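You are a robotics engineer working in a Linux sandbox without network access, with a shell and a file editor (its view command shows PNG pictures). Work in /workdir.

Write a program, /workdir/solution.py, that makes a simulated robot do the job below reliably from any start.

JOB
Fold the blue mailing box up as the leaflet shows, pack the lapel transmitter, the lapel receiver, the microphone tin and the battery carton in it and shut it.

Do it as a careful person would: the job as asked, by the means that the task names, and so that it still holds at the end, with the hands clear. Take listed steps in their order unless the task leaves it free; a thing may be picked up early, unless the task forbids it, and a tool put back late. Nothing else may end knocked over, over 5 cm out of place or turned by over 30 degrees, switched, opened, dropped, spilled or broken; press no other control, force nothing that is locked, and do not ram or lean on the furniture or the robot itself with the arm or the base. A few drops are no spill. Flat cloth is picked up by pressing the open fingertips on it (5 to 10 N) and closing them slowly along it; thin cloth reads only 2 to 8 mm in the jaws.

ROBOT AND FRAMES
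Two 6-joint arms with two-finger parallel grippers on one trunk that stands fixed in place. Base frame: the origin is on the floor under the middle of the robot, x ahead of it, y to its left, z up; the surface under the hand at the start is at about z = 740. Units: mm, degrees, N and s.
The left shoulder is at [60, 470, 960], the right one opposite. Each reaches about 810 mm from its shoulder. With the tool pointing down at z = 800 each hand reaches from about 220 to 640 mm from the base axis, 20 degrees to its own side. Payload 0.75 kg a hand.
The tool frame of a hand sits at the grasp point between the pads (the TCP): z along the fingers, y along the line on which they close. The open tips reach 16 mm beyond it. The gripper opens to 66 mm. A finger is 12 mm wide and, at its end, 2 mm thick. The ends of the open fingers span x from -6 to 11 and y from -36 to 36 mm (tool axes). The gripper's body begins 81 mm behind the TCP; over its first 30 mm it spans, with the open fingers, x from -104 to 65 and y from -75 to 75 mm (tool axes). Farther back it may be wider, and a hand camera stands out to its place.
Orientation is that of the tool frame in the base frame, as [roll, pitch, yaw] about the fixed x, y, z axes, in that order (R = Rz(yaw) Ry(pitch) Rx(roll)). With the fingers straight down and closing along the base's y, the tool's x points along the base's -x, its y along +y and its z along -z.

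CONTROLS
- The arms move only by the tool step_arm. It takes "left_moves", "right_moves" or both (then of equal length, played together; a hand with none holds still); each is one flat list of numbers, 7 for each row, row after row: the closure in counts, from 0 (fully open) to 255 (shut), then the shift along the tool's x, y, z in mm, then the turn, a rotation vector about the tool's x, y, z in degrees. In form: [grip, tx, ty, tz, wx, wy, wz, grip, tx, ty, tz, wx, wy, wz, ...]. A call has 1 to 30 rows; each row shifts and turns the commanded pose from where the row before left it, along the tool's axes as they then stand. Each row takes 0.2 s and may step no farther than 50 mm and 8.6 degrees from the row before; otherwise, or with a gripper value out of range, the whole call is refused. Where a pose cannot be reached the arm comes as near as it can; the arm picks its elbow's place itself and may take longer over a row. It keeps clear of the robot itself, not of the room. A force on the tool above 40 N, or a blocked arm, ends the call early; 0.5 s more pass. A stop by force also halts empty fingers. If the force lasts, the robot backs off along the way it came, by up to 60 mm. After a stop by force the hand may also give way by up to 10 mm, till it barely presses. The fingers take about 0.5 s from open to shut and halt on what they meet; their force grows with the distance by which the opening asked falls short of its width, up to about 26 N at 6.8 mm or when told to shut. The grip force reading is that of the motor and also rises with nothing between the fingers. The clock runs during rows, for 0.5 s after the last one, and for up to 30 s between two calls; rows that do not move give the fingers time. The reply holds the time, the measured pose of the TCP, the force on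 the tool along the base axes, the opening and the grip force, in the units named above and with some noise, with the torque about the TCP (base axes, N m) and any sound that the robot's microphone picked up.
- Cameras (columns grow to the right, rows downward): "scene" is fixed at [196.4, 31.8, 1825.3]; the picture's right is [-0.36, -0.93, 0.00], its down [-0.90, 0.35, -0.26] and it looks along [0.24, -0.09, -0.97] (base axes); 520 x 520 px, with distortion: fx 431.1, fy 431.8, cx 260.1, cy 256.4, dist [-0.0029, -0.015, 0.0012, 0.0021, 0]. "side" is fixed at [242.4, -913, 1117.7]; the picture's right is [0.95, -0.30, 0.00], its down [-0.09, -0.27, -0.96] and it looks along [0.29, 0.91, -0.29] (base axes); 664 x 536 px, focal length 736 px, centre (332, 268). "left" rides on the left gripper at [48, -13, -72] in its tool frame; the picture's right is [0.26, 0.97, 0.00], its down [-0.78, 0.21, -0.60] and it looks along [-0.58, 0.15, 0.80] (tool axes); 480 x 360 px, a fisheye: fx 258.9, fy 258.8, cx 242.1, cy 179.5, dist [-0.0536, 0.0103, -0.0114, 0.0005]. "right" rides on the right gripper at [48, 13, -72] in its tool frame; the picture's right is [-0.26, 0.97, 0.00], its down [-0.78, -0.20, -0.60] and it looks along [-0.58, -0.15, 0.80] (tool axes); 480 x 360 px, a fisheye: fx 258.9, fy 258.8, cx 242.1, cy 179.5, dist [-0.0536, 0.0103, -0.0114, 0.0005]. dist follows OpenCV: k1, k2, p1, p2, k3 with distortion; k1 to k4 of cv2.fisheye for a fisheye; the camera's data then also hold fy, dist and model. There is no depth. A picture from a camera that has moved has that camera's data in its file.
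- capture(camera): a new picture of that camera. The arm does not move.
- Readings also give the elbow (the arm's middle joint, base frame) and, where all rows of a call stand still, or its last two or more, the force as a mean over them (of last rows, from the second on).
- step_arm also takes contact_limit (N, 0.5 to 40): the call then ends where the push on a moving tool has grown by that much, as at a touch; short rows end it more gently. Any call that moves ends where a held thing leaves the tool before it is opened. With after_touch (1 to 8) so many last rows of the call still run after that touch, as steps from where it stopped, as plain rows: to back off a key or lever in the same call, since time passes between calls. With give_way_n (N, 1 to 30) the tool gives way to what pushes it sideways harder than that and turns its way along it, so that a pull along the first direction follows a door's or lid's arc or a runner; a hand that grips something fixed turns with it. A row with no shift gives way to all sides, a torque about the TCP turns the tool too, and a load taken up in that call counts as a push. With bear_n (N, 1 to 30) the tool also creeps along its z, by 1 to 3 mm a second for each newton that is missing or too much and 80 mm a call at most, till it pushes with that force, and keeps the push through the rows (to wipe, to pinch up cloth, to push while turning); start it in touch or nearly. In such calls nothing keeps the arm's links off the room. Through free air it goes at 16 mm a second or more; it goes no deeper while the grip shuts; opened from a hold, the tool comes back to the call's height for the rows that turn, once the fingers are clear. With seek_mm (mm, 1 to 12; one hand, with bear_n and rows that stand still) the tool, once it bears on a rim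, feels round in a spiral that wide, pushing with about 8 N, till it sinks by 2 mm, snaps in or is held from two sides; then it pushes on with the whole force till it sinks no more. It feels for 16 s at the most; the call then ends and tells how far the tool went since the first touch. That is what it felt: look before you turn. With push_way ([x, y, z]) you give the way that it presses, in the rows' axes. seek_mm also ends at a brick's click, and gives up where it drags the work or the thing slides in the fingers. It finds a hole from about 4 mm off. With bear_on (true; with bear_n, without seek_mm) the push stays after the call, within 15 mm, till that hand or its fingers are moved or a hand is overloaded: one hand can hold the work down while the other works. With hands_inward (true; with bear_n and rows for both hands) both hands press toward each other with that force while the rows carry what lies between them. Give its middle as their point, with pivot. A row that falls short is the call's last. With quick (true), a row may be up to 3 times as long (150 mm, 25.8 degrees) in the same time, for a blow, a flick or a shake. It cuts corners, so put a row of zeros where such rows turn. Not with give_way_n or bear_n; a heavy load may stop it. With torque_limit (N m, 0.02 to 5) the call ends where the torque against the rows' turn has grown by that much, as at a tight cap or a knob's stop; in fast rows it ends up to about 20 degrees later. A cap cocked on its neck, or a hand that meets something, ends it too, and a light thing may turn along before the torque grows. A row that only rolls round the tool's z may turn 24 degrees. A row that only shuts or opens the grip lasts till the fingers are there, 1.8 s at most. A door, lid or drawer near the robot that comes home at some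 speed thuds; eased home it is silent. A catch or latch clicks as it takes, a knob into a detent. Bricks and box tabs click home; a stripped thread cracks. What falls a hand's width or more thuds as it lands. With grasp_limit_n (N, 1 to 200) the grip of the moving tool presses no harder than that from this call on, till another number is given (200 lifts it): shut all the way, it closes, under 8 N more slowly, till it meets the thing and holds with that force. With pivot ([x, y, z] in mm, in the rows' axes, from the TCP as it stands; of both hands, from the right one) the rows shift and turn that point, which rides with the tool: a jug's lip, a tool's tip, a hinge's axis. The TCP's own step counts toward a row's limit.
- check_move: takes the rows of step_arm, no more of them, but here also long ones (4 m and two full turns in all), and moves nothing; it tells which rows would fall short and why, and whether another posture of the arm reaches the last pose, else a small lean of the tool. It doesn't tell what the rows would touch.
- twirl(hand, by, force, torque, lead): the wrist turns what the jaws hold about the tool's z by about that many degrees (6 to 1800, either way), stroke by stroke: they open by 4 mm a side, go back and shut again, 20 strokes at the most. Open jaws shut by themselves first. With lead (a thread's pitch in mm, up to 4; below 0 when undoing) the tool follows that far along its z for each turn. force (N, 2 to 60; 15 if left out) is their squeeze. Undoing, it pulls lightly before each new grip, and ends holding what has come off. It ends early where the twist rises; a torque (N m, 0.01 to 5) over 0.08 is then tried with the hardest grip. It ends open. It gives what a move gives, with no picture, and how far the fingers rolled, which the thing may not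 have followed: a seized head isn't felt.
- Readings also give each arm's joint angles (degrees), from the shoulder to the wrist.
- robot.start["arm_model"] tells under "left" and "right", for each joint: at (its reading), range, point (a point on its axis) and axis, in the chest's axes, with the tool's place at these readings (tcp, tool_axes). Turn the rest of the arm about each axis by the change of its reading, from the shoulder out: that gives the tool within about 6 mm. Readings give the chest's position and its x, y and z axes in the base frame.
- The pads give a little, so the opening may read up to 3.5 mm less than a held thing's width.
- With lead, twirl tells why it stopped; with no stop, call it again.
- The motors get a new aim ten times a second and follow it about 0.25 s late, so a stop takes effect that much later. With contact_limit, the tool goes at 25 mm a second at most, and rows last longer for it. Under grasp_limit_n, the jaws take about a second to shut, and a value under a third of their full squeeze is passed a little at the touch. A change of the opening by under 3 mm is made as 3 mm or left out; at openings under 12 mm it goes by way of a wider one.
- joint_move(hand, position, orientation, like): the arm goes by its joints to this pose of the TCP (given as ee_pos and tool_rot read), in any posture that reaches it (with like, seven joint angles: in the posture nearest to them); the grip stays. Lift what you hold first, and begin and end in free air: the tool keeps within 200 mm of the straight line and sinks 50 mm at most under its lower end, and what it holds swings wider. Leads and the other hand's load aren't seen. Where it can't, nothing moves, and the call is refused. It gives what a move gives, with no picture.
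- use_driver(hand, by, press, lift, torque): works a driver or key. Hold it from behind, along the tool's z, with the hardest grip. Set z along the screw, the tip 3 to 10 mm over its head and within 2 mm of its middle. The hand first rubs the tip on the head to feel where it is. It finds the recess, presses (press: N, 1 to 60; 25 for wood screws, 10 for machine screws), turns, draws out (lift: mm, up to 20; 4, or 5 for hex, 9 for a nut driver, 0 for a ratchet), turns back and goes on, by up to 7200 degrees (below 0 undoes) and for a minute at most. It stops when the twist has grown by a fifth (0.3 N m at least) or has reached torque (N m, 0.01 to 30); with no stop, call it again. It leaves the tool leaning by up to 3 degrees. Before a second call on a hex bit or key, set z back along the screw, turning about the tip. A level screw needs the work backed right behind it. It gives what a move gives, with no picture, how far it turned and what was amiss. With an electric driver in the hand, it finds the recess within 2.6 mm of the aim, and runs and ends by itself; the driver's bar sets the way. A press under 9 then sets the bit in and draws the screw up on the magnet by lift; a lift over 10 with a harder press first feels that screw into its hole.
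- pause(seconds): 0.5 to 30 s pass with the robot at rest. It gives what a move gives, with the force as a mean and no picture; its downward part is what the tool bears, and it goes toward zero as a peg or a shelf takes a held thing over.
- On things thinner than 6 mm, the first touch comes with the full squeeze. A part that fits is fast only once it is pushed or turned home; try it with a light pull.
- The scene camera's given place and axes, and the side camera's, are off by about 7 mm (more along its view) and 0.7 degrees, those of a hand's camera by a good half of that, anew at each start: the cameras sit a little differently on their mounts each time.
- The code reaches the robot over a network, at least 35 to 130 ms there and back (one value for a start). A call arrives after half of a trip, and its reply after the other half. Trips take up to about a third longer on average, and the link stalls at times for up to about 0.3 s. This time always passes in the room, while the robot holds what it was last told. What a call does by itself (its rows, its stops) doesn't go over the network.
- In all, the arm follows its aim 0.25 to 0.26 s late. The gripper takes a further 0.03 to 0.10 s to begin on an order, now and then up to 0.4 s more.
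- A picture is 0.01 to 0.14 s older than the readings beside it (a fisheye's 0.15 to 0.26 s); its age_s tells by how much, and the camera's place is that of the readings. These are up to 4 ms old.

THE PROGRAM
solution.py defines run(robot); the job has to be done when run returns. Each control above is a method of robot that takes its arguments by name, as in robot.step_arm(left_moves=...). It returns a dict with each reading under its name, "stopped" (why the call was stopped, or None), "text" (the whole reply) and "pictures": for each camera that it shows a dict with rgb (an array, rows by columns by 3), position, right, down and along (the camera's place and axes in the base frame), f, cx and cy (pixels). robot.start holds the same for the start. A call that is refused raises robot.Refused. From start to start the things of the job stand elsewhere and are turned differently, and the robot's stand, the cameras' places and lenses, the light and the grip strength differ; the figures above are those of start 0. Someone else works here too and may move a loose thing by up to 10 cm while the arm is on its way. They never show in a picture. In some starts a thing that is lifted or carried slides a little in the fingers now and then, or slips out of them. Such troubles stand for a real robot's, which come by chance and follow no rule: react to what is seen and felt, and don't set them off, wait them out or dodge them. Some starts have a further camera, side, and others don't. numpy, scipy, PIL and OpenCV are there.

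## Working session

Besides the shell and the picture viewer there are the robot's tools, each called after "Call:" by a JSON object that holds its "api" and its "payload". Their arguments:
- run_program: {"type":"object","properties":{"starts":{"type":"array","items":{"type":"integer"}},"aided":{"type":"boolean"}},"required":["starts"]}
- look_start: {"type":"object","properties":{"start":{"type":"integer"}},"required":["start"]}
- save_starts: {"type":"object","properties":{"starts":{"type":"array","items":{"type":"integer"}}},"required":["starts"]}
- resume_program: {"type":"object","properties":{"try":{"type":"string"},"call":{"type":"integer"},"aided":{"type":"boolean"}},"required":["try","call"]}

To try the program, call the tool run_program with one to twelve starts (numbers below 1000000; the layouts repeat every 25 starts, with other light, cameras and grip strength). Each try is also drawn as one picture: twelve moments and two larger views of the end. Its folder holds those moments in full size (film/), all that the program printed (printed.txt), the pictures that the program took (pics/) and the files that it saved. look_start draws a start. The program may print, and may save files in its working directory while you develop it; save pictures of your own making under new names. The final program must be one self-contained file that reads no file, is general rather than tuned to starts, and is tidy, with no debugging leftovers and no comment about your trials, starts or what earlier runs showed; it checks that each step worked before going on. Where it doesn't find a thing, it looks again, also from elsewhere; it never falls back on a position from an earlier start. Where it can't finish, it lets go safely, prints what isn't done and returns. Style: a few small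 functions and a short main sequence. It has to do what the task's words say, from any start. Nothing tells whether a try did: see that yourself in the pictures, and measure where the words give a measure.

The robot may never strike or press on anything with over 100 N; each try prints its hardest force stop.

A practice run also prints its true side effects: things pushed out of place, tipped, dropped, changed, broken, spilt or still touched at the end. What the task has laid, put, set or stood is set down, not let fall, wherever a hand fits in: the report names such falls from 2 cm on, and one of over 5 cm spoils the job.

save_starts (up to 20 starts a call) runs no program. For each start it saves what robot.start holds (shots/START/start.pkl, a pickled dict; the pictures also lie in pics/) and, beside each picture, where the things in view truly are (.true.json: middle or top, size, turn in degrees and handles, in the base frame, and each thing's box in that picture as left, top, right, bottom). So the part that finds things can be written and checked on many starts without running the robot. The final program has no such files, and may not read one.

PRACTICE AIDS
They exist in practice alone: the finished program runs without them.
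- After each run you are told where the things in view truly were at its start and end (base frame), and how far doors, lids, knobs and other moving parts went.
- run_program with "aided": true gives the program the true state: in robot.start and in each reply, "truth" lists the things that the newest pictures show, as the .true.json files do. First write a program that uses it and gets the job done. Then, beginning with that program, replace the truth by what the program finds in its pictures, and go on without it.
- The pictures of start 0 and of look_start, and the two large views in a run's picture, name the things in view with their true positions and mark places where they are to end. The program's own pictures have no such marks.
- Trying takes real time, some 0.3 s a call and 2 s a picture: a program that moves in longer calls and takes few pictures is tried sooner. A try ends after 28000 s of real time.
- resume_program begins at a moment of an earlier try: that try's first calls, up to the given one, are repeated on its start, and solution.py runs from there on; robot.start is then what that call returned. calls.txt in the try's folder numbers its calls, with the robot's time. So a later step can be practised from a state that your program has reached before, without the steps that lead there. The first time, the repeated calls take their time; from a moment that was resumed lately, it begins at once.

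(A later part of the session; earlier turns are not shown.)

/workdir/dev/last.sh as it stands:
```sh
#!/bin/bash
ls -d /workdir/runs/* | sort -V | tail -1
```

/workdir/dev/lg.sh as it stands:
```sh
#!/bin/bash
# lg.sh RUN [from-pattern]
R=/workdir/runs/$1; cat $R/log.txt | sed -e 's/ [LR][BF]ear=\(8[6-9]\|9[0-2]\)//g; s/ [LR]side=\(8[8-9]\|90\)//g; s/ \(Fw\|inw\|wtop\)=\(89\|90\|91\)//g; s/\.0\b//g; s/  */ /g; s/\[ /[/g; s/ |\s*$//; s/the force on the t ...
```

Call:
{"api": "resume_program", "payload": {"try": "081_start6", "call": 150, "aided": true}}

```text
start 6: the program ran to its end; ended at 538 s after 315 calls; force stops 1, the hardest at 40 N; side effects: lapel box is still touched; picture: runs/082_start6/film.png
truly, at the start (base frame, mm): blue mailing box middle [403.0, -41.0, 741.0], turned 12.0 degrees; lapel transmitter middle [248.0, -291.0, 750.0], turned -82.0 degrees; blue mailing box inside top [403.0, -40.0, 743.0], turned 12.0 degrees; lapel receiver middle [442.0, -377.0, 750.0], turned -112.0 degrees; microphone tin middle [329.0, 447.0, 749.0], turned 140.0 degrees; battery carton middle [499.0, 367.0, 748.0], turned 66.0 degrees; blue mailing box lid middle [360.0, 165.0, 741.0], turned to 0.0 degrees (shut 90.0, open 0.0); blue mailing box lid flap middle [340.0, 262.0, 741.0], turned to 0.0 degrees (shut 90.0, open 0.0); blue mailing box right lid wing middle [474.0, 193.0, 741.0], turned to 0.0 degrees (shut 90.0, open 0.0); blue mailing box back wall middle [381.0, 65.0, 741.0], turned to -0.0 degrees (shut 90.0, open 0.0); blue mailing box left lid wing middle [245.0, 145.0, 741.0], turned to 0.0 degrees (shut 90.0, open 0.0); blue mailing box left side middle [278.0, -68.0, 741.0], turned to 0.0 degrees (shut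 90.0, open 0.0); blue mailing box left front ear middle [300.0, -173.0, 741.0], turned to -0.0 degrees (shut 90.0, open 0.0); blue mailing box right back ear middle [507.0, 90.0, 741.0], turned to 0.0 degrees (shut 90.0, open 0.0); blue mailing box left back ear middle [256.0, 38.0, 741.0], turned to 0.0 degrees (shut 90.0, open 0.0); blue mailing box front wall middle [425.0, -147.0, 741.0], turned to -0.0 degrees (shut 90.0, open 0.0)
truly, at the end (base frame, mm): blue mailing box middle [431.0, -79.0, 741.0], turned 0.0 degrees; lapel transmitter middle [397.0, -439.0, 750.0], turned -85.0 degrees; blue mailing box inside top [431.0, -78.0, 743.0], turned 0.0 degrees; lapel receiver middle [490.0, -439.0, 750.0], turned -85.0 degrees; microphone tin middle [329.0, 447.0, 749.0], turned 140.0 degrees; battery carton middle [433.0, 442.0, 748.0], turned 85.0 degrees; blue mailing box left side middle [303.0, -79.0, 742.0], turned to 1.6 degrees (shut 90.0, open 0.0); blue mailing box right side middle [530.0, -80.0, 768.0], turned to 94.3 degrees (shut 90.0, open 0.0); blue mailing box left back ear middle [304.0, 29.0, 742.0], turned to 0.1 degrees (shut 90.0, open 0.0); blue mailing box back wall middle [432.0, 29.0, 741.0], turned to 0.1 degrees (shut 90.0, open 0.0); blue mailing box right back ear middle [550.0, 20.0, 769.0], turned to -41.0 degrees (shut 90.0, open 0.0); blue mailing box left front ear middle [302.0, -186.0, 742.0], turned to 0.3 degrees (shut 90.0, open 0.0); blue mailing box front wall middle [430.0, -188.0, 742.0], turned to 0.2 degrees (shut 90.0, open 0.0); blue mailing box right front ear middle [548.0, -182.0, 769.0], turned to -37.8 degrees (shut 90.0, open 0.0); blue mailing box wall top middle [430.0, -218.0, 742.0], turned to 0.1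 degrees (shut 90.0, open 0.0); blue mailing box lid middle [432.0, 132.0, 742.0], turned to -0.1 degrees (shut 90.0, open 0.0)
truly, parts that move: blue mailing box lid turns from 90 (shut) to 0 (open) degrees: 0 at the start, -0.2 to 0.1 on the way, -0.1 at the end; blue mailing box lid flap turns from 90 (shut) to 0 (open) degrees: 0 at the start, 0 to 0.2 on the way, 0.2 at the end; blue mailing box right lid wing turns from 90 (shut) to 0 (open) degrees: 0 at the start, 0 to 0.2 on the way, 0.2 at the end; blue mailing box back wall turns from 90 (shut) to 0 (open) degrees: -0 at the start, -0.2 to 0.2 on the way, 0.1 at the end; blue mailing box left lid wing turns from 90 (shut) to 0 (open) degrees: 0 at the start, 0 to 0.3 on the way, 0.3 at the end; blue mailing box left side turns from 90 (shut) to 0 (open) degrees: 0 at the start, 0 to 15.1 on the way, 1.6 at the end; blue mailing box left front ear turns from 90 (shut) to 0 (open) degrees: -0 at the start, -0 to 0.4 on the way, 0.3 at the end; blue mailing box right back ear turns from 90 (shut) to 0 (open) degrees: 0 at the start, -41.2 to 0 on the way, -41 at the end
```

```bash
cd /workdir; dev/lg.sh $(basename $(dev/last.sh))
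```

```text
-10 {} 5 7 9 11 12 13 15 /0.1 e[-1. 3. 2.]
-10 {'force': 9} 6 7 9 x /0.1 e[0. 2. 4.]
!! call 186 {'stopped in row 3 (right hand)': 'F 40 N 
-10 {'undercut': -8} x /0.1
-10 {'undercut': 0} 2 3 4 x /1 e[-0. 0. -1.]
-10 {'undercut': 28} 4 5 7 8 10 x /0 e[-1. 3. -1.]
-10 {'side': 4} 3 3 4 5 6 8 9 x /0.1 e[-1. -2. -4.]
-10 {'side': -4} 4 5 8 8 9 11 12 x /0 e[-0. 3. -1.]
0 {} 2 3 5 6 8 9 9 11 12 x /0 e[-2. 0. -5.]
-25 {} 3 6 6 8 10 13 13 13 14 /0.8 e[-2. 1. -3.]
12 {} 5 6 7 9 10 10 11 12 13 14 x /0.4 e[-3. 3. -5.]
-10 {'wait': 3} 3 6 7 8 9 10 12 13 x /0.4 e[-1. 1. -2.]
-10 {'force': 19} 2 4 6 6 8 9 11 11 12 13 14 15 /0.8 e[-4. -0. -8.]
-10 {'force': 24} 2 5 5 7 8 10 10 10 11 13 13 14 15 /2.2 e[-5. -1. -10.]
-10 {} 5 7 8 10 10 12 14 15 /1.6 e[-1. 1. -2.]
```

```bash
cd /workdir; wc -l dev/p[0-9]*.py; cat dev/p0_core.py dev/p1_move.py
```

```text
  275 dev/p0_core.py
  234 dev/p1_move.py
  251 dev/p2_see.py
   61 dev/p3_calib.py
  196 dev/p4_items.py
  330 dev/p5_fold.py
   88 dev/p6_shut.py
   43 dev/p7_main.py
 1478 total
"""Folds the blue mailing box, packs the four parts of the microphone set in it and shuts it."""
import re
from contextlib import suppress
from itertools import product

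import cv2
import numpy as np
from scipy.spatial.transform import Rotation

TABLE = 740.0
HANDS = ('left', 'right')
SIDE = {'left': 1, 'right': -1}
UP = np.array([0.0, 0.0, 1.0])


class Trouble(Exception):
    """A step did not go as it should."""


# ---------------------------------------------------------------- geometry

def unit(v):
    v = np.asarray(v, float)
    return v / np.linalg.norm(v)


def rot(axis, degrees):
    return cv2.Rodrigues(unit(axis) * np.radians(degrees))[0]


def frame(position=(0, 0, 0), axes=None):
    T = np.eye(4)
    T[:3, 3] = position
    if axes is not None:
        T[:3, :3] = axes
    return T


def inverse(T):
    return frame(-T[:3, :3].T @ T[:3, 3], T[:3, :3].T)


def apply(T, points):
    return np.asarray(points, float) @ T[:3, :3].T + T[:3, 3]


def turn_about(point, axis, degrees):
    R = rot(axis, degrees)
    return frame(point - R @ np.asarray(point, float), R)


def twist(v):
    """The frame of a shift (mm) and a rotation vector (degrees)."""
    return frame(v[:3], cv2.Rodrigues(np.radians(v[3:6]))[0])


def untwist(T):
    return np.r_[T[:3, 3], np.degrees(Rotation.from_matrix(T[:3, :3]).as_rotvec())]


def blend(A, B, share):
    return A @ twist(untwist(inverse(A) @ B) * share)


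def flat_pose(x, y, yaw):
    return frame((x, y, TABLE), rot(UP, yaw))


def heading_of(v):
    return np.degrees(np.arctan2(v[1], v[0]))


def wrap(degrees):
    return (degrees + 180) % 360 - 180


def tool_axes(heading, slope, roll=0.0):
    """Fingers pointing towards a compass heading and down by a slope; at roll 0
    they close level, with the camera below and the bracket above them."""
    level = np.array([[0, 0, 1.0], [0, 1, 0], [-1, 0, 0]])
    return rot(UP, heading) @ rot((0, 1, 0), slope) @ level @ rot(UP, roll)


def aim(along, closing):
    """Tool axes with the fingers along one direction, closing as nearly as can be along another."""
    z = unit(along)
    y = unit(closing - z * np.dot(closing, z))
    return np.c_[np.cross(y, z), y, z]


def cos_sin(degrees):
    return np.cos(np.radians(degrees)), np.sin(np.radians(degrees))


# ---------------------------------------------------------------- cameras

def camera_pose(pic):
    u, _, vt = np.linalg.svd(np.array([pic['right'], pic['down'], pic['along']], float).T)
    return frame(pic['position'], u @ vt)


def project(pic, camera, points):
    c = apply(inverse(camera), points)
    d = pic.get('dist')
    if pic.get('model') == 'fisheye':
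        r = np.hypot(c[..., 0], c[..., 1]) + 1e-9
        t = np.minimum(np.arctan2(r, c[..., 2]), 1.35)
        q = t * t
        s = t * (1 + q * (d[0] + q * (d[1] + q * (d[2] + q * d[3])))) / r
        x, y = c[..., 0] * s, c[..., 1] * s
    else:
        z = np.maximum(c[..., 2], 1.0)
        x, y = c[..., 0] / z, c[..., 1] / z
        if d is not None:
            q = np.minimum(x * x + y * y, 1.5)
            k = 1 + q * (d[0] + q * (d[1] + q * d[4]))
            x, y = (x * k + 2 * d[2] * x * y + d[3] * (q + 2 * x * x),
                    y * k + d[2] * (q + 2 * y * y) + 2 * d[3] * x * y)
    return np.stack([pic['f'] * x + pic['cx'], pic.get('fy', pic['f']) * y + pic['cy']], -1)


def cast(points, eye, z):
    """Where points seem to lie on the level plane at height z, to an eye above them."""
    return (eye + (points - eye) * (eye[2] - z) / np.maximum(eye[2] - points[:, 2:], 1.0))[:, :2]


# ---------------------------------------------------------------- kinematics

UPPER_ARM, FOREARM, WRIST_TO_TCP = np.hypot(300, 60), 300.0, 199.7
ELBOW_SET = np.degrees(np.arctan2(60, 300))


def links(hand, q):
    """Frames of the six joints and of the tool, at these joint readings."""
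    s = SIDE[hand]
    steps = (((60, 470 * s, 960), UP, -s * q[0]), ((0, 0, 0), (0, 1, 0), q[1]),
             ((60, 0, 300), (0, 1, 0), q[2] - 90), ((200, 0, 0), (1, 0, 0), -s * q[3]),
             ((100, 0, 0), (0, 1, 0), q[4]), ((WRIST_TO_TCP, 0, 0), (1, 0, 0), -s * q[5]))
    T, out = np.eye(4), []
    for shift, axis, angle in steps:
        T = T @ frame(shift, rot(axis, angle))
        out.append(T)
    return out + [T @ frame(axes=tool_axes(0, 0))]


def joints_for(hand, T, near=None):
    """Joint angles (elbow up; the wrist as near as can be to a posture) for a tool pose,
    and the reach to spare in mm."""
    s = SIDE[hand]
    w = T[:3, 3] - WRIST_TO_TCP * T[:3, 2] - (60, 470 * s, 960)
    heading, out, span = heading_of(w), np.hypot(w[0], w[1]), np.linalg.norm(w)
    spare = UPPER_ARM + FOREARM - span
    at_shoulder = np.degrees(np.arccos(np.clip((UPPER_ARM**2 + span**2 - FOREARM**2) / (2 * UPPER_ARM * span), -1, 1)))
    at_elbow = np.degrees(np.arccos(np.clip((UPPER_ARM**2 + FOREARM**2 - span**2) / (2 * UPPER_ARM * FOREARM), -1, 1)))
    lean = 90 - np.degrees(np.arctan2(w[2], out)) - at_shoulder - ELBOW_SET
    bend = 180 - at_elbow + ELBOW_SET
    M = (rot(UP, heading) @ rot((0, 1, 0), lean + bend - 90)).T @ T[:3, :3] @ tool_axes(0, 0).T
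    pitch = np.degrees(np.arccos(np.clip(M[0, 0], -1, 1)))
    roll = np.degrees(np.arctan2(M[1, 0], -M[2, 0]))
    spin = np.degrees(np.arctan2(M[0, 1], M[0, 2]))
    if abs(wrap(-s * roll - (0 if near is None else near[3]))) > (120 if near is None else 90):
        roll, pitch, spin = wrap(roll + 180), -pitch, wrap(spin + 180)
    return np.array([-s * heading, lean, bend, -s * roll, pitch, -s * spin]), spare


def bearing(hand, point):
    """The heading from a hand's shoulder to a point."""
    return heading_of(point[:2] - np.array([60, 470 * SIDE[hand]]))


def block(x, y, z, spacing=12.0):
    """Points on the surface of a block with these spans."""
    axes = [np.linspace(a, b, max(2, int(abs(b - a) / spacing) + 2)) for a, b in (x, y, z)]
    grid = np.stack(np.meshgrid(*axes, indexing='ij'), -1).reshape(-1, 3)
    return grid[np.any((grid == grid.min(0)) | (grid == grid.max(0)), axis=1)]


FINGER_PROFILE = np.array([[15, -1, 8, 1.2], [0, -6, 11, 7], [-25, -12, 15, 16], [-42, -15, 21, 23],
                           [-50, -16, 24, 26], [-81, -18, 23, 26]], float)


def finger_points():
    """The surface of the finger on the +y side, shut: its section at each z is given by FINGER_PROFILE."""
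    points = []
    for z in np.r_[15:-50:-4, -50:-82:-8]:
        x0, x1, thick = (np.interp(-z, -FINGER_PROFILE[:, 0], FINGER_PROFILE[:, k]) for k in (1, 2, 3))
        points.append(block((x0, x1), (0, thick), (z, z), 7.0))
    return np.unique(np.concatenate(points), axis=0)


FINGER = finger_points()
BODY = np.concatenate([block((-22, 24), (-68, 68), (-81, -97)), block((-30, 24), (-32, 32), (-97, -200), 18),
                       block((36, 62), (-24, 24), (-62, -90)), block((-104, -30), (-23, 23), (-84, -135), 15)])


def hand_points(width):
    return np.concatenate([FINGER + (0, width / 2, 0), (FINGER + (0, width / 2, 0)) * (1, -1, 1), BODY])


def arm_balls(hand, q):
    """Centres of balls (some 40 mm in radius) that fill the arm from the shoulder to the wrist."""
    frames = links(hand, q)
    shoulder, elbow, wrist = (frames[k][:3, 3] for k in (1, 2, 4))
    return np.concatenate([np.linspace(shoulder, elbow, 8), np.linspace(elbow, wrist, 9), [apply(frames[5], (-150, 0, 0))]])


# ---------------------------------------------------------------- the box

CARD = 2.6
HALF_W, HALF_D, WALL = 101.5, 81.5, 53.0


def rectangle(x0, x1, y0, y1):
    return [(x0, y0), (x1, y0), (x1, y1), (x0, y1)]


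def symmetric(half):
    return half + [(-x, y) for x, y in reversed(half)]


def blank_panels():
    """Each panel: its parent, a point and the axis of its crease, and its outline on the flat blank.
    The box's x runs along the front wall and its y towards the lid."""
    panels = {
        'base': (None, None, None, rectangle(-HALF_W, HALF_W, -HALF_D, HALF_D)),
        'front': ('base', (0, -81.5), (-1, 0), rectangle(-100.5, 100.5, -134.7, -81.5)),
        'rim': ('front', (0, -134.7), (-1, 0), rectangle(-98.5, 98.5, -141.5, -134.7)),
        'inner': ('rim', (0, -141.5), (-1, 0), symmetric(
            [(98, -141.5), (95, -192.6), (73, -192.6), (72, -195.5), (40, -195.5), (39, -192.6)])),
        'back': ('base', (0, 81.5), (1, 0), rectangle(-100.5, 100.5, 81.5, 134.5)),
        'lid': ('back', (0, 134.5), (1, 0), rectangle(-96, 96, 134.5, 287.5)),
        'flap': ('lid', (0, 287.5), (1, 0), symmetric([(92, 287.5), (80, 332)]))}
    wing = [(96, 138.5), (110, 146.5), (122, 159), (141, 190.5), (141, 263), (96, 280)]
    ear = [(103.5, 78.5), (152.7, 78.5), (152.7, 119), (142.5, 137.5), (103.5, 137.5)]
    for s, mark in ((1, '+'), (-1, '-')):
        panels['side' + mark] = ('base', (s * HALF_W, 0), (0, -s), rectangle(s * HALF_W, s * 154.5, -78.5, 78.5))
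        panels['wing' + mark] = ('lid', (s * 96, 0), (0, -s), [(s * x, y) for x, y in wing])
        for e, end in ((1, 'back'), (-1, 'front')):
            panels[end + ' ear' + mark] = ('side' + mark, (0, e * 78.5), (e, 0), [(s * x, e * y) for x, y in ear])
    return panels


PANELS = blank_panels()


def panel_frames(folds):
    """Where each panel of the blank gets to with the creases folded by these angles."""
    out = {}
    for name, (parent, point, axis, _) in PANELS.items():
        out[name] = np.eye(4) if parent is None else out[parent] @ turn_about(
            np.r_[point, CARD / 2], np.r_[axis, 0], folds.get(name, 0.0))
    return out


class Box:
    """What is known of the box. Its frame has x away from the robot and y towards
    the lid, so it is a mirrored frame where the lid lies to the right."""

    def __init__(self, place, mirror):
        self.place, self.mirror, self.folds = np.array(place, float), mirror, {}
        self.lid_hand, self.front_hand = HANDS[::mirror]

    def pose(self, place=None):
        return flat_pose(*(self.place if place is None else place)) @ np.diag([1, self.mirror, 1, 1])

    def mark(self, point, axes, tip, push=(0, 0, 0), width=None):
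        """Puts a point of the tool (tip) at a point of the box."""
        B = self.pose()
        R = B[:3, :3] @ axes
        return Mark(frame(apply(B, point) - R @ np.asarray(tip, float), R * (1, self.mirror, 1)), B[:3, :3] @ push, width)

    def outlines(self, eye, folds, place=None):
        """The panels as they cover the table, to an eye."""
        return [cast(apply(self.pose(place) @ T, [(x, y, CARD) for x, y in PANELS[name][3]]), eye, TABLE)
                for name, T in panel_frames(folds).items()]


# ---------------------------------------------------------------- motion

LINK_MASSES = ((1, 0.79, (20, 0, 210)), (2, 0.32, (105, 0, 0)), (3, 0.41, (50, 0, 0)),
               (4, 0.115, (46, 0, 10)), (5, 0.85, (75, 0, 20)))


def joint_axes(hand, frames):
    s = -SIDE[hand]
    return np.array([T[:3, :3] @ a for T, a in zip(
        frames, ((0, 0, s), (0, 1, 0), (0, 1, 0), (s, 0, 0), (0, 1, 0), (s, 0, 0)))])


def weight_torques(hand, q):
    frames = links(hand, q)
    axes, out = joint_axes(hand, frames), np.zeros(6)
    for link, mass, centre in LINK_MASSES:
        arms = (apply(frames[link], centre) - np.array([T[:3, 3] for T in frames[:link + 1]])) / 1000
        out[:link + 1] += np.sum(axes[:link + 1] * np.cross(arms, (0, 0, -9.81 * mass)), axis=1)
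    return out


def force_torques(hand, q, force):
    frames = links(hand, q)
    arms = (frames[-1][:3, 3] - np.array([T[:3, 3] for T in frames[:6]])) / 1000
    return np.sum(joint_axes(hand, frames) * np.cross(arms, force), axis=1)


def correction(hand, q, errors):
    """From where a tool is read to where it is, given the joints' offsets and the shoulder's shift."""
    return frame(errors[6:9]) @ links(hand, q + errors[:6])[-1] @ inverse(links(hand, q)[-1])


OPEN = 66.0
SAG = np.array([0, 0.155, 0.07, 0.2, 0.22, 0])
GIVE = np.array([0.5, 0.33, 0.25, 0.8, 0.6, 0])
DRAG = np.array([0.32, 0.16, 0.37, 0.18, 0.09, 0.38])
DRAG_BY_LOAD = np.array([0, 0.067, 0.017, 0.06, 0.03, 0])


class Arm:
    """One arm: its calibration, the pose it was told and the pose that is meant by it."""

    def __init__(self, hand, start):
        self.hand, self.errors = hand, np.zeros(15)
        self.width = OPEN
        self.restart(start)

    def restart(self, reply):
        self.posture = self.strained = self.angles(reply) + self.errors[:6]
        self.meant, self.push, self.way = self.pose(reply), np.zeros(3), np.zeros(6)
        self.go_slack(reply)

    def go_slack(self, reply):
        """After a stop, the robot aims the arm so that it stays where it is."""
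        q = self.angles(reply)
        self.told, self.lost = links(self.hand, q - SAG * weight_torques(self.hand, q))[-1], True

    def angles(self, reply):
        return np.delete(reply[self.hand + '_joint angles'], 2)

    def reading(self, reply):
        axes = Rotation.from_euler('xyz', reply[self.hand + '_tool_rot'], degrees=True).as_matrix()
        return frame(reply[self.hand + '_ee_pos'], axes)

    def pose(self, reply):
        return correction(self.hand, self.angles(reply), self.errors) @ self.reading(reply)

    def joints(self, T, near=None):
        return joints_for(self.hand, frame(-self.errors[6:9]) @ T, near)[0]

    def tool(self, q):
        return frame(self.errors[6:9]) @ links(self.hand, q)[-1]

    def order_for(self, T, push):
        """The pose to tell the arm so that, with its errors, sag and friction, it truly
        gets to T and pushes there with that force."""
        q = self.joints(T, self.posture)
        weight, effort = weight_torques(self.hand, q), force_torques(self.hand, q, push)
        strained = q + GIVE * effort
        self.way = np.clip(self.way + wrap(strained - self.strained) / 0.15, -1, 1)
        self.meant, self.posture, self.strained, self.push = T, q, strained, push
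        lead = self.way * (DRAG + DRAG_BY_LOAD * np.abs(weight - effort)) - SAG * weight
        return links(self.hand, strained - self.errors[:6] + lead)[-1]


class Mark:
    """A point of a hand's path: the tool's pose, its push there and the opening (None: as before)."""

    def __init__(self, pose, push=(0, 0, 0), width=None):
        self.pose, self.push, self.width = pose, np.asarray(push, float), width

    def shifted(self, shift):
        return Mark(frame(shift) @ self.pose, width=self.width)


class Arms:
    """Both arms: turns paths of true poses into rows."""

    def __init__(self, robot):
        self.robot, self.last = robot, robot.start
        self.arm = {h: Arm(h, robot.start) for h in HANDS}
        self.scene_errors, self.surveys, self.wood = np.zeros(6), [], {}
        self.clicks, self.holder = 0, None

    def pose(self, hand):
        return self.arm[hand].pose(self.last)

    def here(self, hand):
        arm = self.arm[hand]
        return Mark(arm.meant, arm.push, arm.width)

    def width(self, hand):
        return self.last[hand + '_width']

    def wait(self, seconds):
        self.last = self.robot.pause(seconds=seconds)

    def send(self, orders, **options):
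        """Plays one call's worth of orders. Gives the reason if it was stopped."""
        moves = {}
        for h, steps in orders.items():
            arm, rows = self.arm[h], []
            for T, width in steps:
                rows += [np.clip(255 * (1 - width / OPEN), 0, 255), *untwist(inverse(arm.told) @ T)]
                arm.told = T
            moves[h + '_moves'] = [float(v) for v in rows]
        self.last = self.robot.step_arm(**moves, **options)
        self.clicks += self.last.get('heard', '').count('click')
        if self.last['stopped']:
            for arm in self.arm.values():
                arm.go_slack(self.last)
        return self.last['stopped'] or ('a pose was out of reach' if 'hand out of reach' in self.last['text'] else None)

    def play(self, orders, step=48, patience=4, **options):
        """Plays lists of orders. Both arms go slack at a stop, which also comes when a panel slips from
        between the fingers or snaps. So they ease back to their orders and go on, unless it recurs."""
        standing = {h: (arm.told, arm.width) for h, arm in self.arm.items()}
        orders = self.within_row_limits(orders, step)
        while any(orders.values()):
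            stop, done = self.send({h: o[:30] for h, o in orders.items()}, **options), 30
            if stop:
                patience -= 1 if 'left the tool' in stop else 3
                if patience < 0 or not self.last['stopped']:
                    for h in HANDS if self.last['stopped'] else orders:
                        self.arm[h].restart(self.last)
                    raise Trouble(stop)
                done = int((re.findall(r'row (\d+)', stop) or [30])[0])
                self.play({h: orders[h][:done][-1:] if h in orders else [standing[h]] for h in HANDS}, 12, patience)
            orders = {h: o[done:] for h, o in orders.items()}

    def find_aim(self, hand):
        """After a move that was cut short, the arm's aim isn't known: this tells it a new one outright."""
        arm = self.arm[hand]
        arm.told, arm.lost = arm.order_for(arm.meant, np.zeros(3)), False
        self.last = self.robot.joint_move(
            hand=hand, position=arm.told[:3, 3].tolist(), like=self.last[hand + '_joint angles'],
            orientation=Rotation.from_matrix(arm.told[:3, :3]).as_euler('xyz', degrees=True).tolist())

    def move(self, paths, step=20.0, turn=6.0, rest=0, **options):
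        """Moves the hands through their lists of marks, together."""
        paths = {h: [p] if isinstance(p, Mark) else p for h, p in paths.items()}
        orders = {h: [] for h in paths}
        for i in range(max(len(p) for p in paths.values())):
            legs = {h: (self.here(h), p[min(i, len(p) - 1)]) for h, p in paths.items()}
            n = max(rows_between(a, b, step, turn) for a, b in legs.values())
            for h, (a, b) in legs.items():
                self.arm[h].width = a.width if b.width is None else b.width
                for t in np.arange(1, n + 1) / n:
                    order = self.arm[h].order_for(blend(a.pose, b.pose, t), a.push + (b.push - a.push) * t)
                    orders[h].append((order, a.width + (self.arm[h].width - a.width) * t))
        self.play({h: o + o[-1:] * rest for h, o in orders.items()}, **options)

    def insist(self, hand, most):
        """Pushes harder, up to a force, where the hand has been held back from its mark."""
        here = self.here(hand)
        push = here.push + 0.55 * (here.pose - self.pose(hand))[:3, 3]
        self.move({hand: Mark(here.pose, push * min(1.0, most / np.linalg.norm(push)))}, rest=2)

    def travel(self, goals, clear=TABLE + 110, **options):
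        """A long move by the joints, with the TCP kept above a height on the way."""
        paths = {}
        for h, goal in goals.items():
            arm = self.arm[h]
            ends = [frame((0, 0, max(0, clear - T[2, 3]))) @ T for T in (arm.meant, goal.pose)]
            a, b = arm.joints(ends[0], arm.posture), arm.joints(ends[1])
            way = [arm.tool(a + (b - a) * t) for t in np.linspace(0, 1, 9)]
            paths[h] = [Mark(frame((0, 0, max(0, clear - T[2, 3]))) @ T, width=goal.width if i else None)
                        for i, T in enumerate(way)] + [goal]
        self.move(paths, step=40, turn=8, **options)

    def within_row_limits(self, orders, step):
        out = {h: [(self.arm[h].told, None)] for h in orders}
        for steps in zip(*orders.values()):
            legs = {h: (out[h][-1][0], T, width) for h, (T, width) in zip(orders, steps)}
            n = max(rows_between(Mark(a), Mark(b), step, 8.3) for a, b, _ in legs.values())
            for h, (a, b, width) in legs.items():
                out[h] += [(blend(a, b, k / n), width) for k in range(1, n + 1)]
        return {h: o[1:] for h, o in out.items()}


def rows_between(a, b, step, turn):
    gap = untwist(inverse(a.pose) @ b.pose)
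    return int(max(np.linalg.norm(gap[:3]) / step, np.linalg.norm(gap[3:]) / turn, np.linalg.norm(b.push - a.push) / 6)) + 1


PARKED = {h: Mark(frame((250, 460 * SIDE[h], 950), tool_axes(0, 90))) for h in HANDS}


def park(arms, *hands):
    moving = {h: PARKED[h] for h in hands or HANDS if not np.allclose(arms.arm[h].meant, PARKED[h].pose, atol=0.01)}
    if moving:
        arms.travel(moving)
    for h in moving:
        if arms.arm[h].lost:
            arms.find_aim(h)
            arms.move({h: PARKED[h]})


def let_go(arms, hand, height=70):
    here = arms.here(hand)
    arms.move({hand: [here.shifted((0, 0, 0)), here.shifted((0, 0, height))]}, step=15)


def retreat(arms):
    """Eases the hands off whatever they touch and parks them, last the one that holds the box down."""
    for hand in sorted(HANDS, key=lambda h: h == arms.holder):
        for _ in range(3):
            with suppress(Trouble, arms.robot.Refused):
                loose = Mark(arms.pose(hand), width=min(OPEN, arms.width(hand) + 16 * (arms.width(hand) > 1.5)))
                arms.move({hand: [loose] * 3 + [loose.shifted(max(0, TABLE + 130 - loose.pose[2, 3]) * UP)]}, step=10, grasp_limit_n=200)
                park(arms, hand)
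                break
```

```bash
cd /workdir; cat dev/p5_fold.py
```

```text
# ---------------------------------------------------------------- folding

SIGN = {1: '+', -1: '-'}
TIPS = (3.5, 0, 15)


def fingertip(axes, y=0.0):
    """The lowest corner of a fingertip, in the tool's frame."""
    return np.array([3.5 - 4.5 * np.clip(axes[2, 0] / 0.15, -1, 1), y, 15.0])


def drag(arms, box, goal):
    """Slides the box to a place with the shut fingers of both hands pressed on it."""
    spots = {box.lid_hand: (0, 210, CARD), box.front_hand: (0, -25 if 'front' in box.folds else -90, CARD)}
    axes = {}
    for h, spot in spots.items():
        ends = [apply(box.pose(place), spot) for place in (box.place, goal)]
        far = max(np.hypot(x - 60, y - 470 * SIDE[h]) for x, y, _ in ends)
        axes[h] = tool_axes(bearing(h, sum(ends) / 2) - 10 * SIDE[h], np.interp(far, (520, 700), (75, 42)))

    def point(h, share):
        return apply(box.pose(box.place + (goal - box.place) * (min(1, 2 * share), share, share)), spots[h])

    def mark(h, share, height=0.0, force=0.0):
        onward = point(h, share) - point(h, max(0, share - 0.1))
        push = force * (0.7 * onward / max(0.4, np.linalg.norm(onward)) - UP)
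        return Mark(frame(point(h, share) + height * UP - axes[h] @ fingertip(axes[h]), axes[h]), push, 0)
    arms.travel({h: mark(h, 0, 35) for h in HANDS})
    arms.move({h: [mark(h, 0, 4)] + [mark(h, share, force=8) for share in np.linspace(0, 1, 9)] for h in HANDS}, step=10, rest=1)
    arms.move({h: [mark(h, 1), mark(h, 1, 60)] for h in HANDS}, step=15)
    box.place = goal
    park(arms)


def bring(arms, box, x, y, slack=1):
    """Gets the box square to the robot at a place; y counts towards its lid."""
    goal = np.array([x, y * box.mirror, 0.0])
    park(arms)
    for tolerance in (1, 1, 1.5, 2):
        locate(arms, box)
        if np.all(np.abs(box.place - goal) < slack * tolerance * np.array([7, 14, 3])):
            return
        drag(arms, box, goal)
    raise Trouble('the box does not slide to its place')


def confirm(arms, box, folds, pic=None):
    """Notes these folds as made, if the table is bare where their panels lay."""
    before = box.folds
    box.folds = {**before, **folds}
    pic = pic or locate(arms, box)
    for panel, angle in folds.items():
        if angle > 45 and still_covered(pic, box, panel) > 0.25:
            box.folds = before
            raise Trouble('the %s has not stayed folded' % panel.strip('+-'))


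class Crease:
    """A crease of the flat blank, seen from the place where a finger works on it."""

    def __init__(self, point, outward, reach):
        self.point, self.out, self.reach = np.r_[point, CARD / 2], np.r_[outward, 0.0], reach

    def ways(self, angle):
        """The directions along the panel and of its folding, at this angle."""
        c, s = cos_sin(angle)
        return c * self.out + s * UP, c * UP - s * self.out

    def at(self, angle, radius, behind=0.0):
        along, onward = self.ways(angle)
        return self.point + radius * along - behind * onward

    def push(self, angle, onward, inward=0.0):
        return np.dot((-inward, onward), self.ways(angle))


def still_there(arms, box):
    """Finds the box anew under the hand that holds it."""
    before = box.place
    locate(arms, box)
    if np.any(np.abs(box.place - before) > (20, 20, 10)):
        raise Trouble('the box has moved')


def hold_down(arms, box, hand, spot, heading, slope, force=18):
    axes = tool_axes(heading, slope)
    tip, arms.holder = fingertip(axes), hand
    arms.travel({hand: box.mark((*spot, 40), axes, tip, width=0)})
    arms.move({hand: [box.mark((*spot, 6), axes, tip), box.mark((*spot, CARD), axes, tip, (0, 0, -force))]}, step=12)
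    still_there(arms, box)


def release(arms, hand, holder):
    park(arms, hand)
    let_go(arms, holder)
    park(arms, holder)


def prying_axes(crease, lean, flip, undercut=15):
    """An open hand over a panel's edge, with the outer finger's pad tilted up towards it.
    The hand leans along the crease by an angle. Gives the axes and that finger's tip."""
    (c, s), (cl, sl) = cos_sin(undercut), cos_sin(lean)
    along = cl * (-s * crease.out - c * UP) + sl * np.cross(UP, crease.out)
    axes = aim(along, flip * (c * crease.out - s * UP))
    return axes, fingertip(axes, flip * OPEN / 2)


def pry(arms, box, hand, holder, crease, lean, flip, angle=28):
    """Presses a fingertip against a flat panel's edge and lifts it by friction till the crease gives.
    If the edge slips off, the finger springs inwards, and it begins again."""
    axes, tip = prying_axes(crease, lean, flip)
    out, edge = crease.out, crease.at(0, crease.reach, CARD / 2)
    held, outward = arms.here(holder), box.pose()[:3, :3] @ out
    arms.travel({hand: box.mark(edge + 9 * out + 25 * UP, axes, tip, width=OPEN)})
    for force in (14, 16, 18, 20):
        arms.move({hand: [box.mark(edge + 9 * out + 3 * UP, axes, tip), box.mark(edge + 7 * out, axes, tip, -5 * UP)]}, step=8)
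        arms.move({hand: box.mark(edge, axes, tip, -force * out - 5 * UP), holder: Mark(held.pose, held.push + 0.6 * force * outward)},
                  step=3, rest=1)
        arms.move({hand: [box.mark(edge, axes, tip, -force * out - down * UP) for down in (4, 3, 2, 1, 0, 0, -1)] +
                   [box.mark(crease.at(a, crease.reach, 1), axes, tip, crease.push(a, 2 + a / 20, force))
                    for a in (1, 1, 2, 4, 6, 8, *np.linspace(11, angle, 6))]}, step=8)
        caught = (arms.here(hand).pose - arms.pose(hand))[:3, 3] @ outward < 7
        arms.move({hand: box.mark(edge + 9 * out + 8 * UP, axes, tip), holder: held}, step=5)
        still_there(arms, box)
        if caught:
            return


def fold_over(arms, box, hand, holder, crease, lean, flip, angle, seconds=6.0):
    """Gets a finger under a panel that stands off the table, overbends it, and eases it back."""
    axes, tip = prying_axes(crease, lean, flip)
    r, held = crease.reach - 12, arms.here(holder)

    def at(a, radius, behind=2.0, push=(0, 0, 0)):
        width = np.interp(a, (75, 140), (OPEN, 30))
        return box.mark(crease.at(a, radius, behind), axes, tip * (1, width / OPEN, 1), push, width)
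    way = [at(0, crease.reach + 4, 0), at(0, crease.reach - 3, 0, -2 * crease.out)]
    way += [at(a, r + 7 * (a < 50), 2 + 12 * max(0, 1 - a / 75), crease.push(a, 3.5 + a / 75, 2 * (a < 60)))
            for a in np.linspace(28, angle, 10)]
    arms.move({hand: way, holder: [Mark(held.pose, held.push - 0.7 * m.push * (1, 1, 0)) for m in way]}, step=6)
    for _ in range(4 if seconds else 0):
        arms.wait(seconds / 4)
        arms.insist(hand, 14)
    arms.move({hand: [at(a, r) for a in np.linspace(angle - 10, 0.43 * angle, 5)], holder: held}, step=8)
    let_go(arms, hand, 60)


def raise_side(arms, box, s):
    hand, holder = box.front_hand, box.lid_hand
    x, y, lean, heading = (390, -35, 35, -65) if s > 0 else (428, 25, -10, -85)
    crease = Crease((s * HALF_W, y), (s, 0), 53)
    bring(arms, box, x, -80)
    hold_down(arms, box, holder, (-35 * s, y), heading, 52)
    pry(arms, box, hand, holder, crease, lean, 1)
    fold_over(arms, box, hand, holder, crease, lean, 1, 160)
    release(arms, hand, holder)
    confirm(arms, box, {'side' + SIGN[s]: 90, 'front ear' + SIGN[s]: -35, 'back ear' + SIGN[s]: -35})


def turn_ear(arms, box, hand, s, e):
    """Sweeps an ear round with the shut fingers and overbends it. The tips push it low down and rise
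    at first, so that the side stays upright and the ear's corner stays off the flat wall under it."""
    def at(a, push=0.0, lift=0.0):
        c, n = cos_sin(a)
        axes = tool_axes(-e * (90 - s * np.interp(a, (-45, 10, 30, 150), (8, -16, -16, 33))), 50)
        along, onward = np.array([-s * n, e * c, 0]), np.array([-s * c, -e * n, 0])
        hinge = (s * 103, e * 78.5, np.interp(a, (5, 40, 75), (7, 13, 5)) + lift)
        return box.mark(hinge + 48 * along - 3 * onward, axes, fingertip(axes), push * (onward - UP * (a > 60)), 0)
    arms.travel({hand: at(-62, lift=20)})
    arms.move({hand: [at(-62)] + [at(a, 1.5) for a in (-45, -30, -15, 5, 15, 25, 40)]}, step=6, rest=1)
    arms.move({hand: [at(a, 1.5) for a in np.linspace(55, 140, 7)]}, step=8)
    arms.wait(3)
    arms.move({hand: [at(a, lift=2) for a in np.linspace(125, 65, 6)] + [at(60, lift=75)]}, step=12)


def turn_ears(arms, box, e):
    hand, holder = (box.lid_hand, box.front_hand)[::e]
    ears = {('back' if e > 0 else 'front') + ' ear' + SIGN[s]: s for s in (1, -1)}
    bring(arms, box, *((415, -25) if e > 0 else (428, -80)))
    hold_down(arms, box, holder, (0, -50 * e), 75 * e, 55, force=14)
    for ear, s in ears.items():
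        if box.folds[ear] < 45:
            turn_ear(arms, box, hand, s, e)
    arms.travel({hand: box.mark((0, 95 * e, 110), tool_axes(-90 * e, 70), (0, 0, 0), width=OPEN)}, rest=2)
    pic = look(arms, hand)
    release(arms, hand, holder)
    for ear in ears:
        confirm(arms, box, {ear: 90}, pic)


def raise_front(arms, box):
    """Raises the front wall, and rolls the inner wall over the ears with the upper fingertip."""
    hand, holder = box.front_hand, box.lid_hand
    crease = Crease((0, -HALF_D), (0, -1), 111.1)
    pry(arms, box, hand, holder, crease, 0, -1, angle=36)
    fold_over(arms, box, hand, holder, crease, 0, -1, 80, seconds=0)
    box.folds['front'] = 40
    still_there(arms, box)

    def at(point, slope, width, push=(0, 0, 0)):
        c, s = cos_sin(slope)
        return box.mark(point, aim((0, c, -s), np.array([0, s, c])), (3.5, width / 2, 15), push, width)

    def rolled(b):
        (c, s), (ch, sh) = cos_sin(b), cos_sin(min(b - 13, 95))
        normal, r = np.array([0, -c, s]), np.interp(b, (0, 90), (38, 47))
        point = np.array([0, -HALF_D + 6.8 * sh + r * s, 54.5 + 6.8 * ch + r * c]) + 1.3 * normal
        slope = np.interp(b, (0, 90, 165), (60, 68, 90))
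        width = np.interp(b, (45, 90), (50, 59)) if b < 90 else (point[1] + HALF_D + 1.3) / cos_sin(slope)[1]
        return at(point, slope, width, -5 * normal + (0, np.interp(b, (90, 180), (0, 5)), 0))
    arms.move({hand: [at(crease.at(70, 190), 60, 20), at(crease.at(25, 150), 55, 0), at(crease.at(25, 105), 55, 0)]})
    arms.move({hand: [at(crease.at(a, 97, 3), 55 + a / 18, np.interp(a, (45, 80), (0, 50)), crease.push(a, 2.5))
                      for a in np.linspace(35, 88, 7)]}, step=8)
    arms.move({hand: [rolled(b) for b in (*range(0, 160, 15), 160)]}, step=5, rest=1)


def pinch_walls(arms, box):
    """Pinches the inner wall to the front wall, low down and a little harder each time.
    That walks the tabs over the base till they drop into their slots."""
    hand = box.front_hand

    def pinch(width, y, z, push=(0, 0, 0), rest=1):
        arms.move({hand: box.mark((0, y, z), aim(-UP, np.array([0, 1, 0])), (3.5, 0, 15), push, width)}, step=4, rest=rest)
    pinch(36, -67, 11, rest=0)
    pinch(36, -67, 4, -2 * UP)
    pinch(20, -73, 5)
    for width in (14, 11, 9, 7.5, 6.5, 5.5, 4.5, 3, 0):
        pinch(width, -77, 5, rest=2)
        pinch(arms.width(hand) + 4, -77, 5)
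    pinch(30, -78, 6)
    let_go(arms, hand, 80)


def seat_tabs(arms, box):
    """Presses on the rim till the tabs are home."""
    def at(z, force=0):
        return box.mark((0, -75.5, z), tool_axes(-90, 90), (3.5, 0, 15), -force * UP, 50)
    arms.move({box.front_hand: at(85)}, turn=8)
    arms.move({box.front_hand: [at(61), at(56, 4), at(56, 14), at(56, 23)]}, step=5, rest=3)
    arms.move({box.front_hand: [at(56), at(90)]}, step=12)


def roll_front(arms, box):
    bring(arms, box, 410, -80)
    hold_down(arms, box, box.lid_hand, (0, 45), -75, 52)
    raise_front(arms, box)
    pinch_walls(arms, box)
    seat_tabs(arms, box)
    release(arms, box.front_hand, box.lid_hand)
    confirm(arms, box, {'front': 90, 'rim': 90, 'inner': 90})


def find_lid(arms, box):
    """Finds the box with its lid anywhere between flat and shut. Gives the angle that the lid has swung."""
    park(arms)
    locate(arms, box, [{'back': back, 'lid': lid} for back, lid in ((0, 0), (22, 0), (42, 0), (60, 20), (77, 52), (90, 90))])
    return box.folds['back'] + box.folds['lid']


def behind_lid(box, angle, radius, force=0.0, slope=None):
    """The shut fingertips on the lid's outer face, with the lid swung off the table by an angle."""
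    back, (c, s) = min(angle, np.interp(angle, (90, 120), (86, 90))), cos_sin(angle)
    axes = tool_axes(np.interp(angle, (90, 150), (-85, -68)), np.interp(angle, (20, 150), (42, 56)) if slope is None else slope)
    point = apply(panel_frames({'back': back, 'lid': angle - back})['lid'], (0, 134.5 + radius, 0))
    return box.mark(point, axes, TIPS, force * np.array([0, -s, c]), 0)


def lay_lid_back(arms, box):
    axes, crease = tool_axes(-70, 75), Crease((0, HALF_D), (0, 1), 140)
    way = [box.mark(crease.at(a, crease.reach, -CARD / 2), axes, fingertip(axes), -8 * UP * (a == 0)) for a in (70, 55, 40, 25, 12, 3, 0)]
    arms.travel({box.lid_hand: way[0]}, clear=TABLE + 230)
    arms.move({box.lid_hand: way}, step=12)
    arms.wait(8)


def tipped(box, angle, width, push=0.0, off=0.0):
    """The fingers astride the front wall, with the box tipped forward by an angle."""
    T = turn_about((0, -83, 0), (1, 0, 0), angle)
    return box.mark(apply(T, (0, -78, 18 + off)), T[:3, :3] @ aim(-UP, np.array([0, 1, 0])), TIPS, -push * UP, width)


def raise_back(arms, box):
    """Tips the box to get a finger under the lid, and folds the back wall up. Nothing holds it yet,
    so it is laid back on the table, where the wings and the flap can be folded."""
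    hand, holder = box.lid_hand, box.front_hand
    if find_lid(arms, box) == 0:
        bring(arms, box, 400, -115, slack=2)
    arms.holder = holder
    arms.travel({holder: tipped(box, 0, 44, off=60), hand: behind_lid(box, 2, 260, 0, 46)})
    still_there(arms, box)
    arms.move({holder: [tipped(box, 0, 44), tipped(box, 0, 0)]}, step=12, rest=4)
    arms.move({holder: tipped(box, 12, 0, 2)}, turn=3, rest=2)
    arms.move({hand: [behind_lid(box, 2, 180, 0, 46), behind_lid(box, 6, 170, 0, 46)]}, step=12)
    arms.move({holder: tipped(box, 0, 0, 14)}, turn=3, rest=2)
    way = ((20, 165), (35, 150), (50, 110), (62, 60), (72, 20), (82, -10), (90, -12))
    arms.move({hand: [behind_lid(box, a, r, a / 25, 46 - a / 9) for a, r in way]}, step=12, rest=10)
    arms.move({hand: [behind_lid(box, a, r, 0, 46 - a / 9) for a, r in ((65, 10), (45, 80), (25, 180), (20, 250))]}, step=15)
    box.folds['back'] = 42
    raised = still_covered(look(arms), box, 'flap') < 0.5
    lay_lid_back(arms, box)
    park(arms, hand)
    arms.move({holder: [tipped(box, 0, 0), tipped(box, 0, 40), tipped(box, 0, 40), tipped(box, 0, 40, off=60)]}, step=12)
    if find_lid(arms, box) > 0 or not raised:
        raise Trouble('the back wall does not follow the hand')


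def raise_wing(arms, box, s):
    hand, holder = box.lid_hand, box.front_hand
    y, lean, heading = (238, -35, 65) if s > 0 else (207, 10, 85)
    crease = Crease((s * 96, y), (s, 0), 45)
    bring(arms, box, 406 - 10 * s, -135)
    hold_down(arms, box, holder, (-35 * s, y), heading, 52)
    pry(arms, box, hand, holder, crease, lean, -1)
    fold_over(arms, box, hand, holder, crease, lean, -1, 148)
    release(arms, hand, holder)
    confirm(arms, box, {'wing' + SIGN[s]: 88})


def raise_flap(arms, box):
    """Folds the flap short of square, so that it will spring against the front wall and hold the lid."""
    hand, holder = box.lid_hand, box.front_hand
    crease = Crease((-18, 287.5), (0, 1), 44.5)
    bring(arms, box, 416, -135)
    hold_down(arms, box, holder, (30, 202), 80, 50)
    pry(arms, box, hand, holder, crease, -18, 1)
    fold_over(arms, box, hand, holder, crease, -18, 1, 121, seconds=0)
    release(arms, hand, holder)
    confirm(arms, box, {'flap': 58})
```

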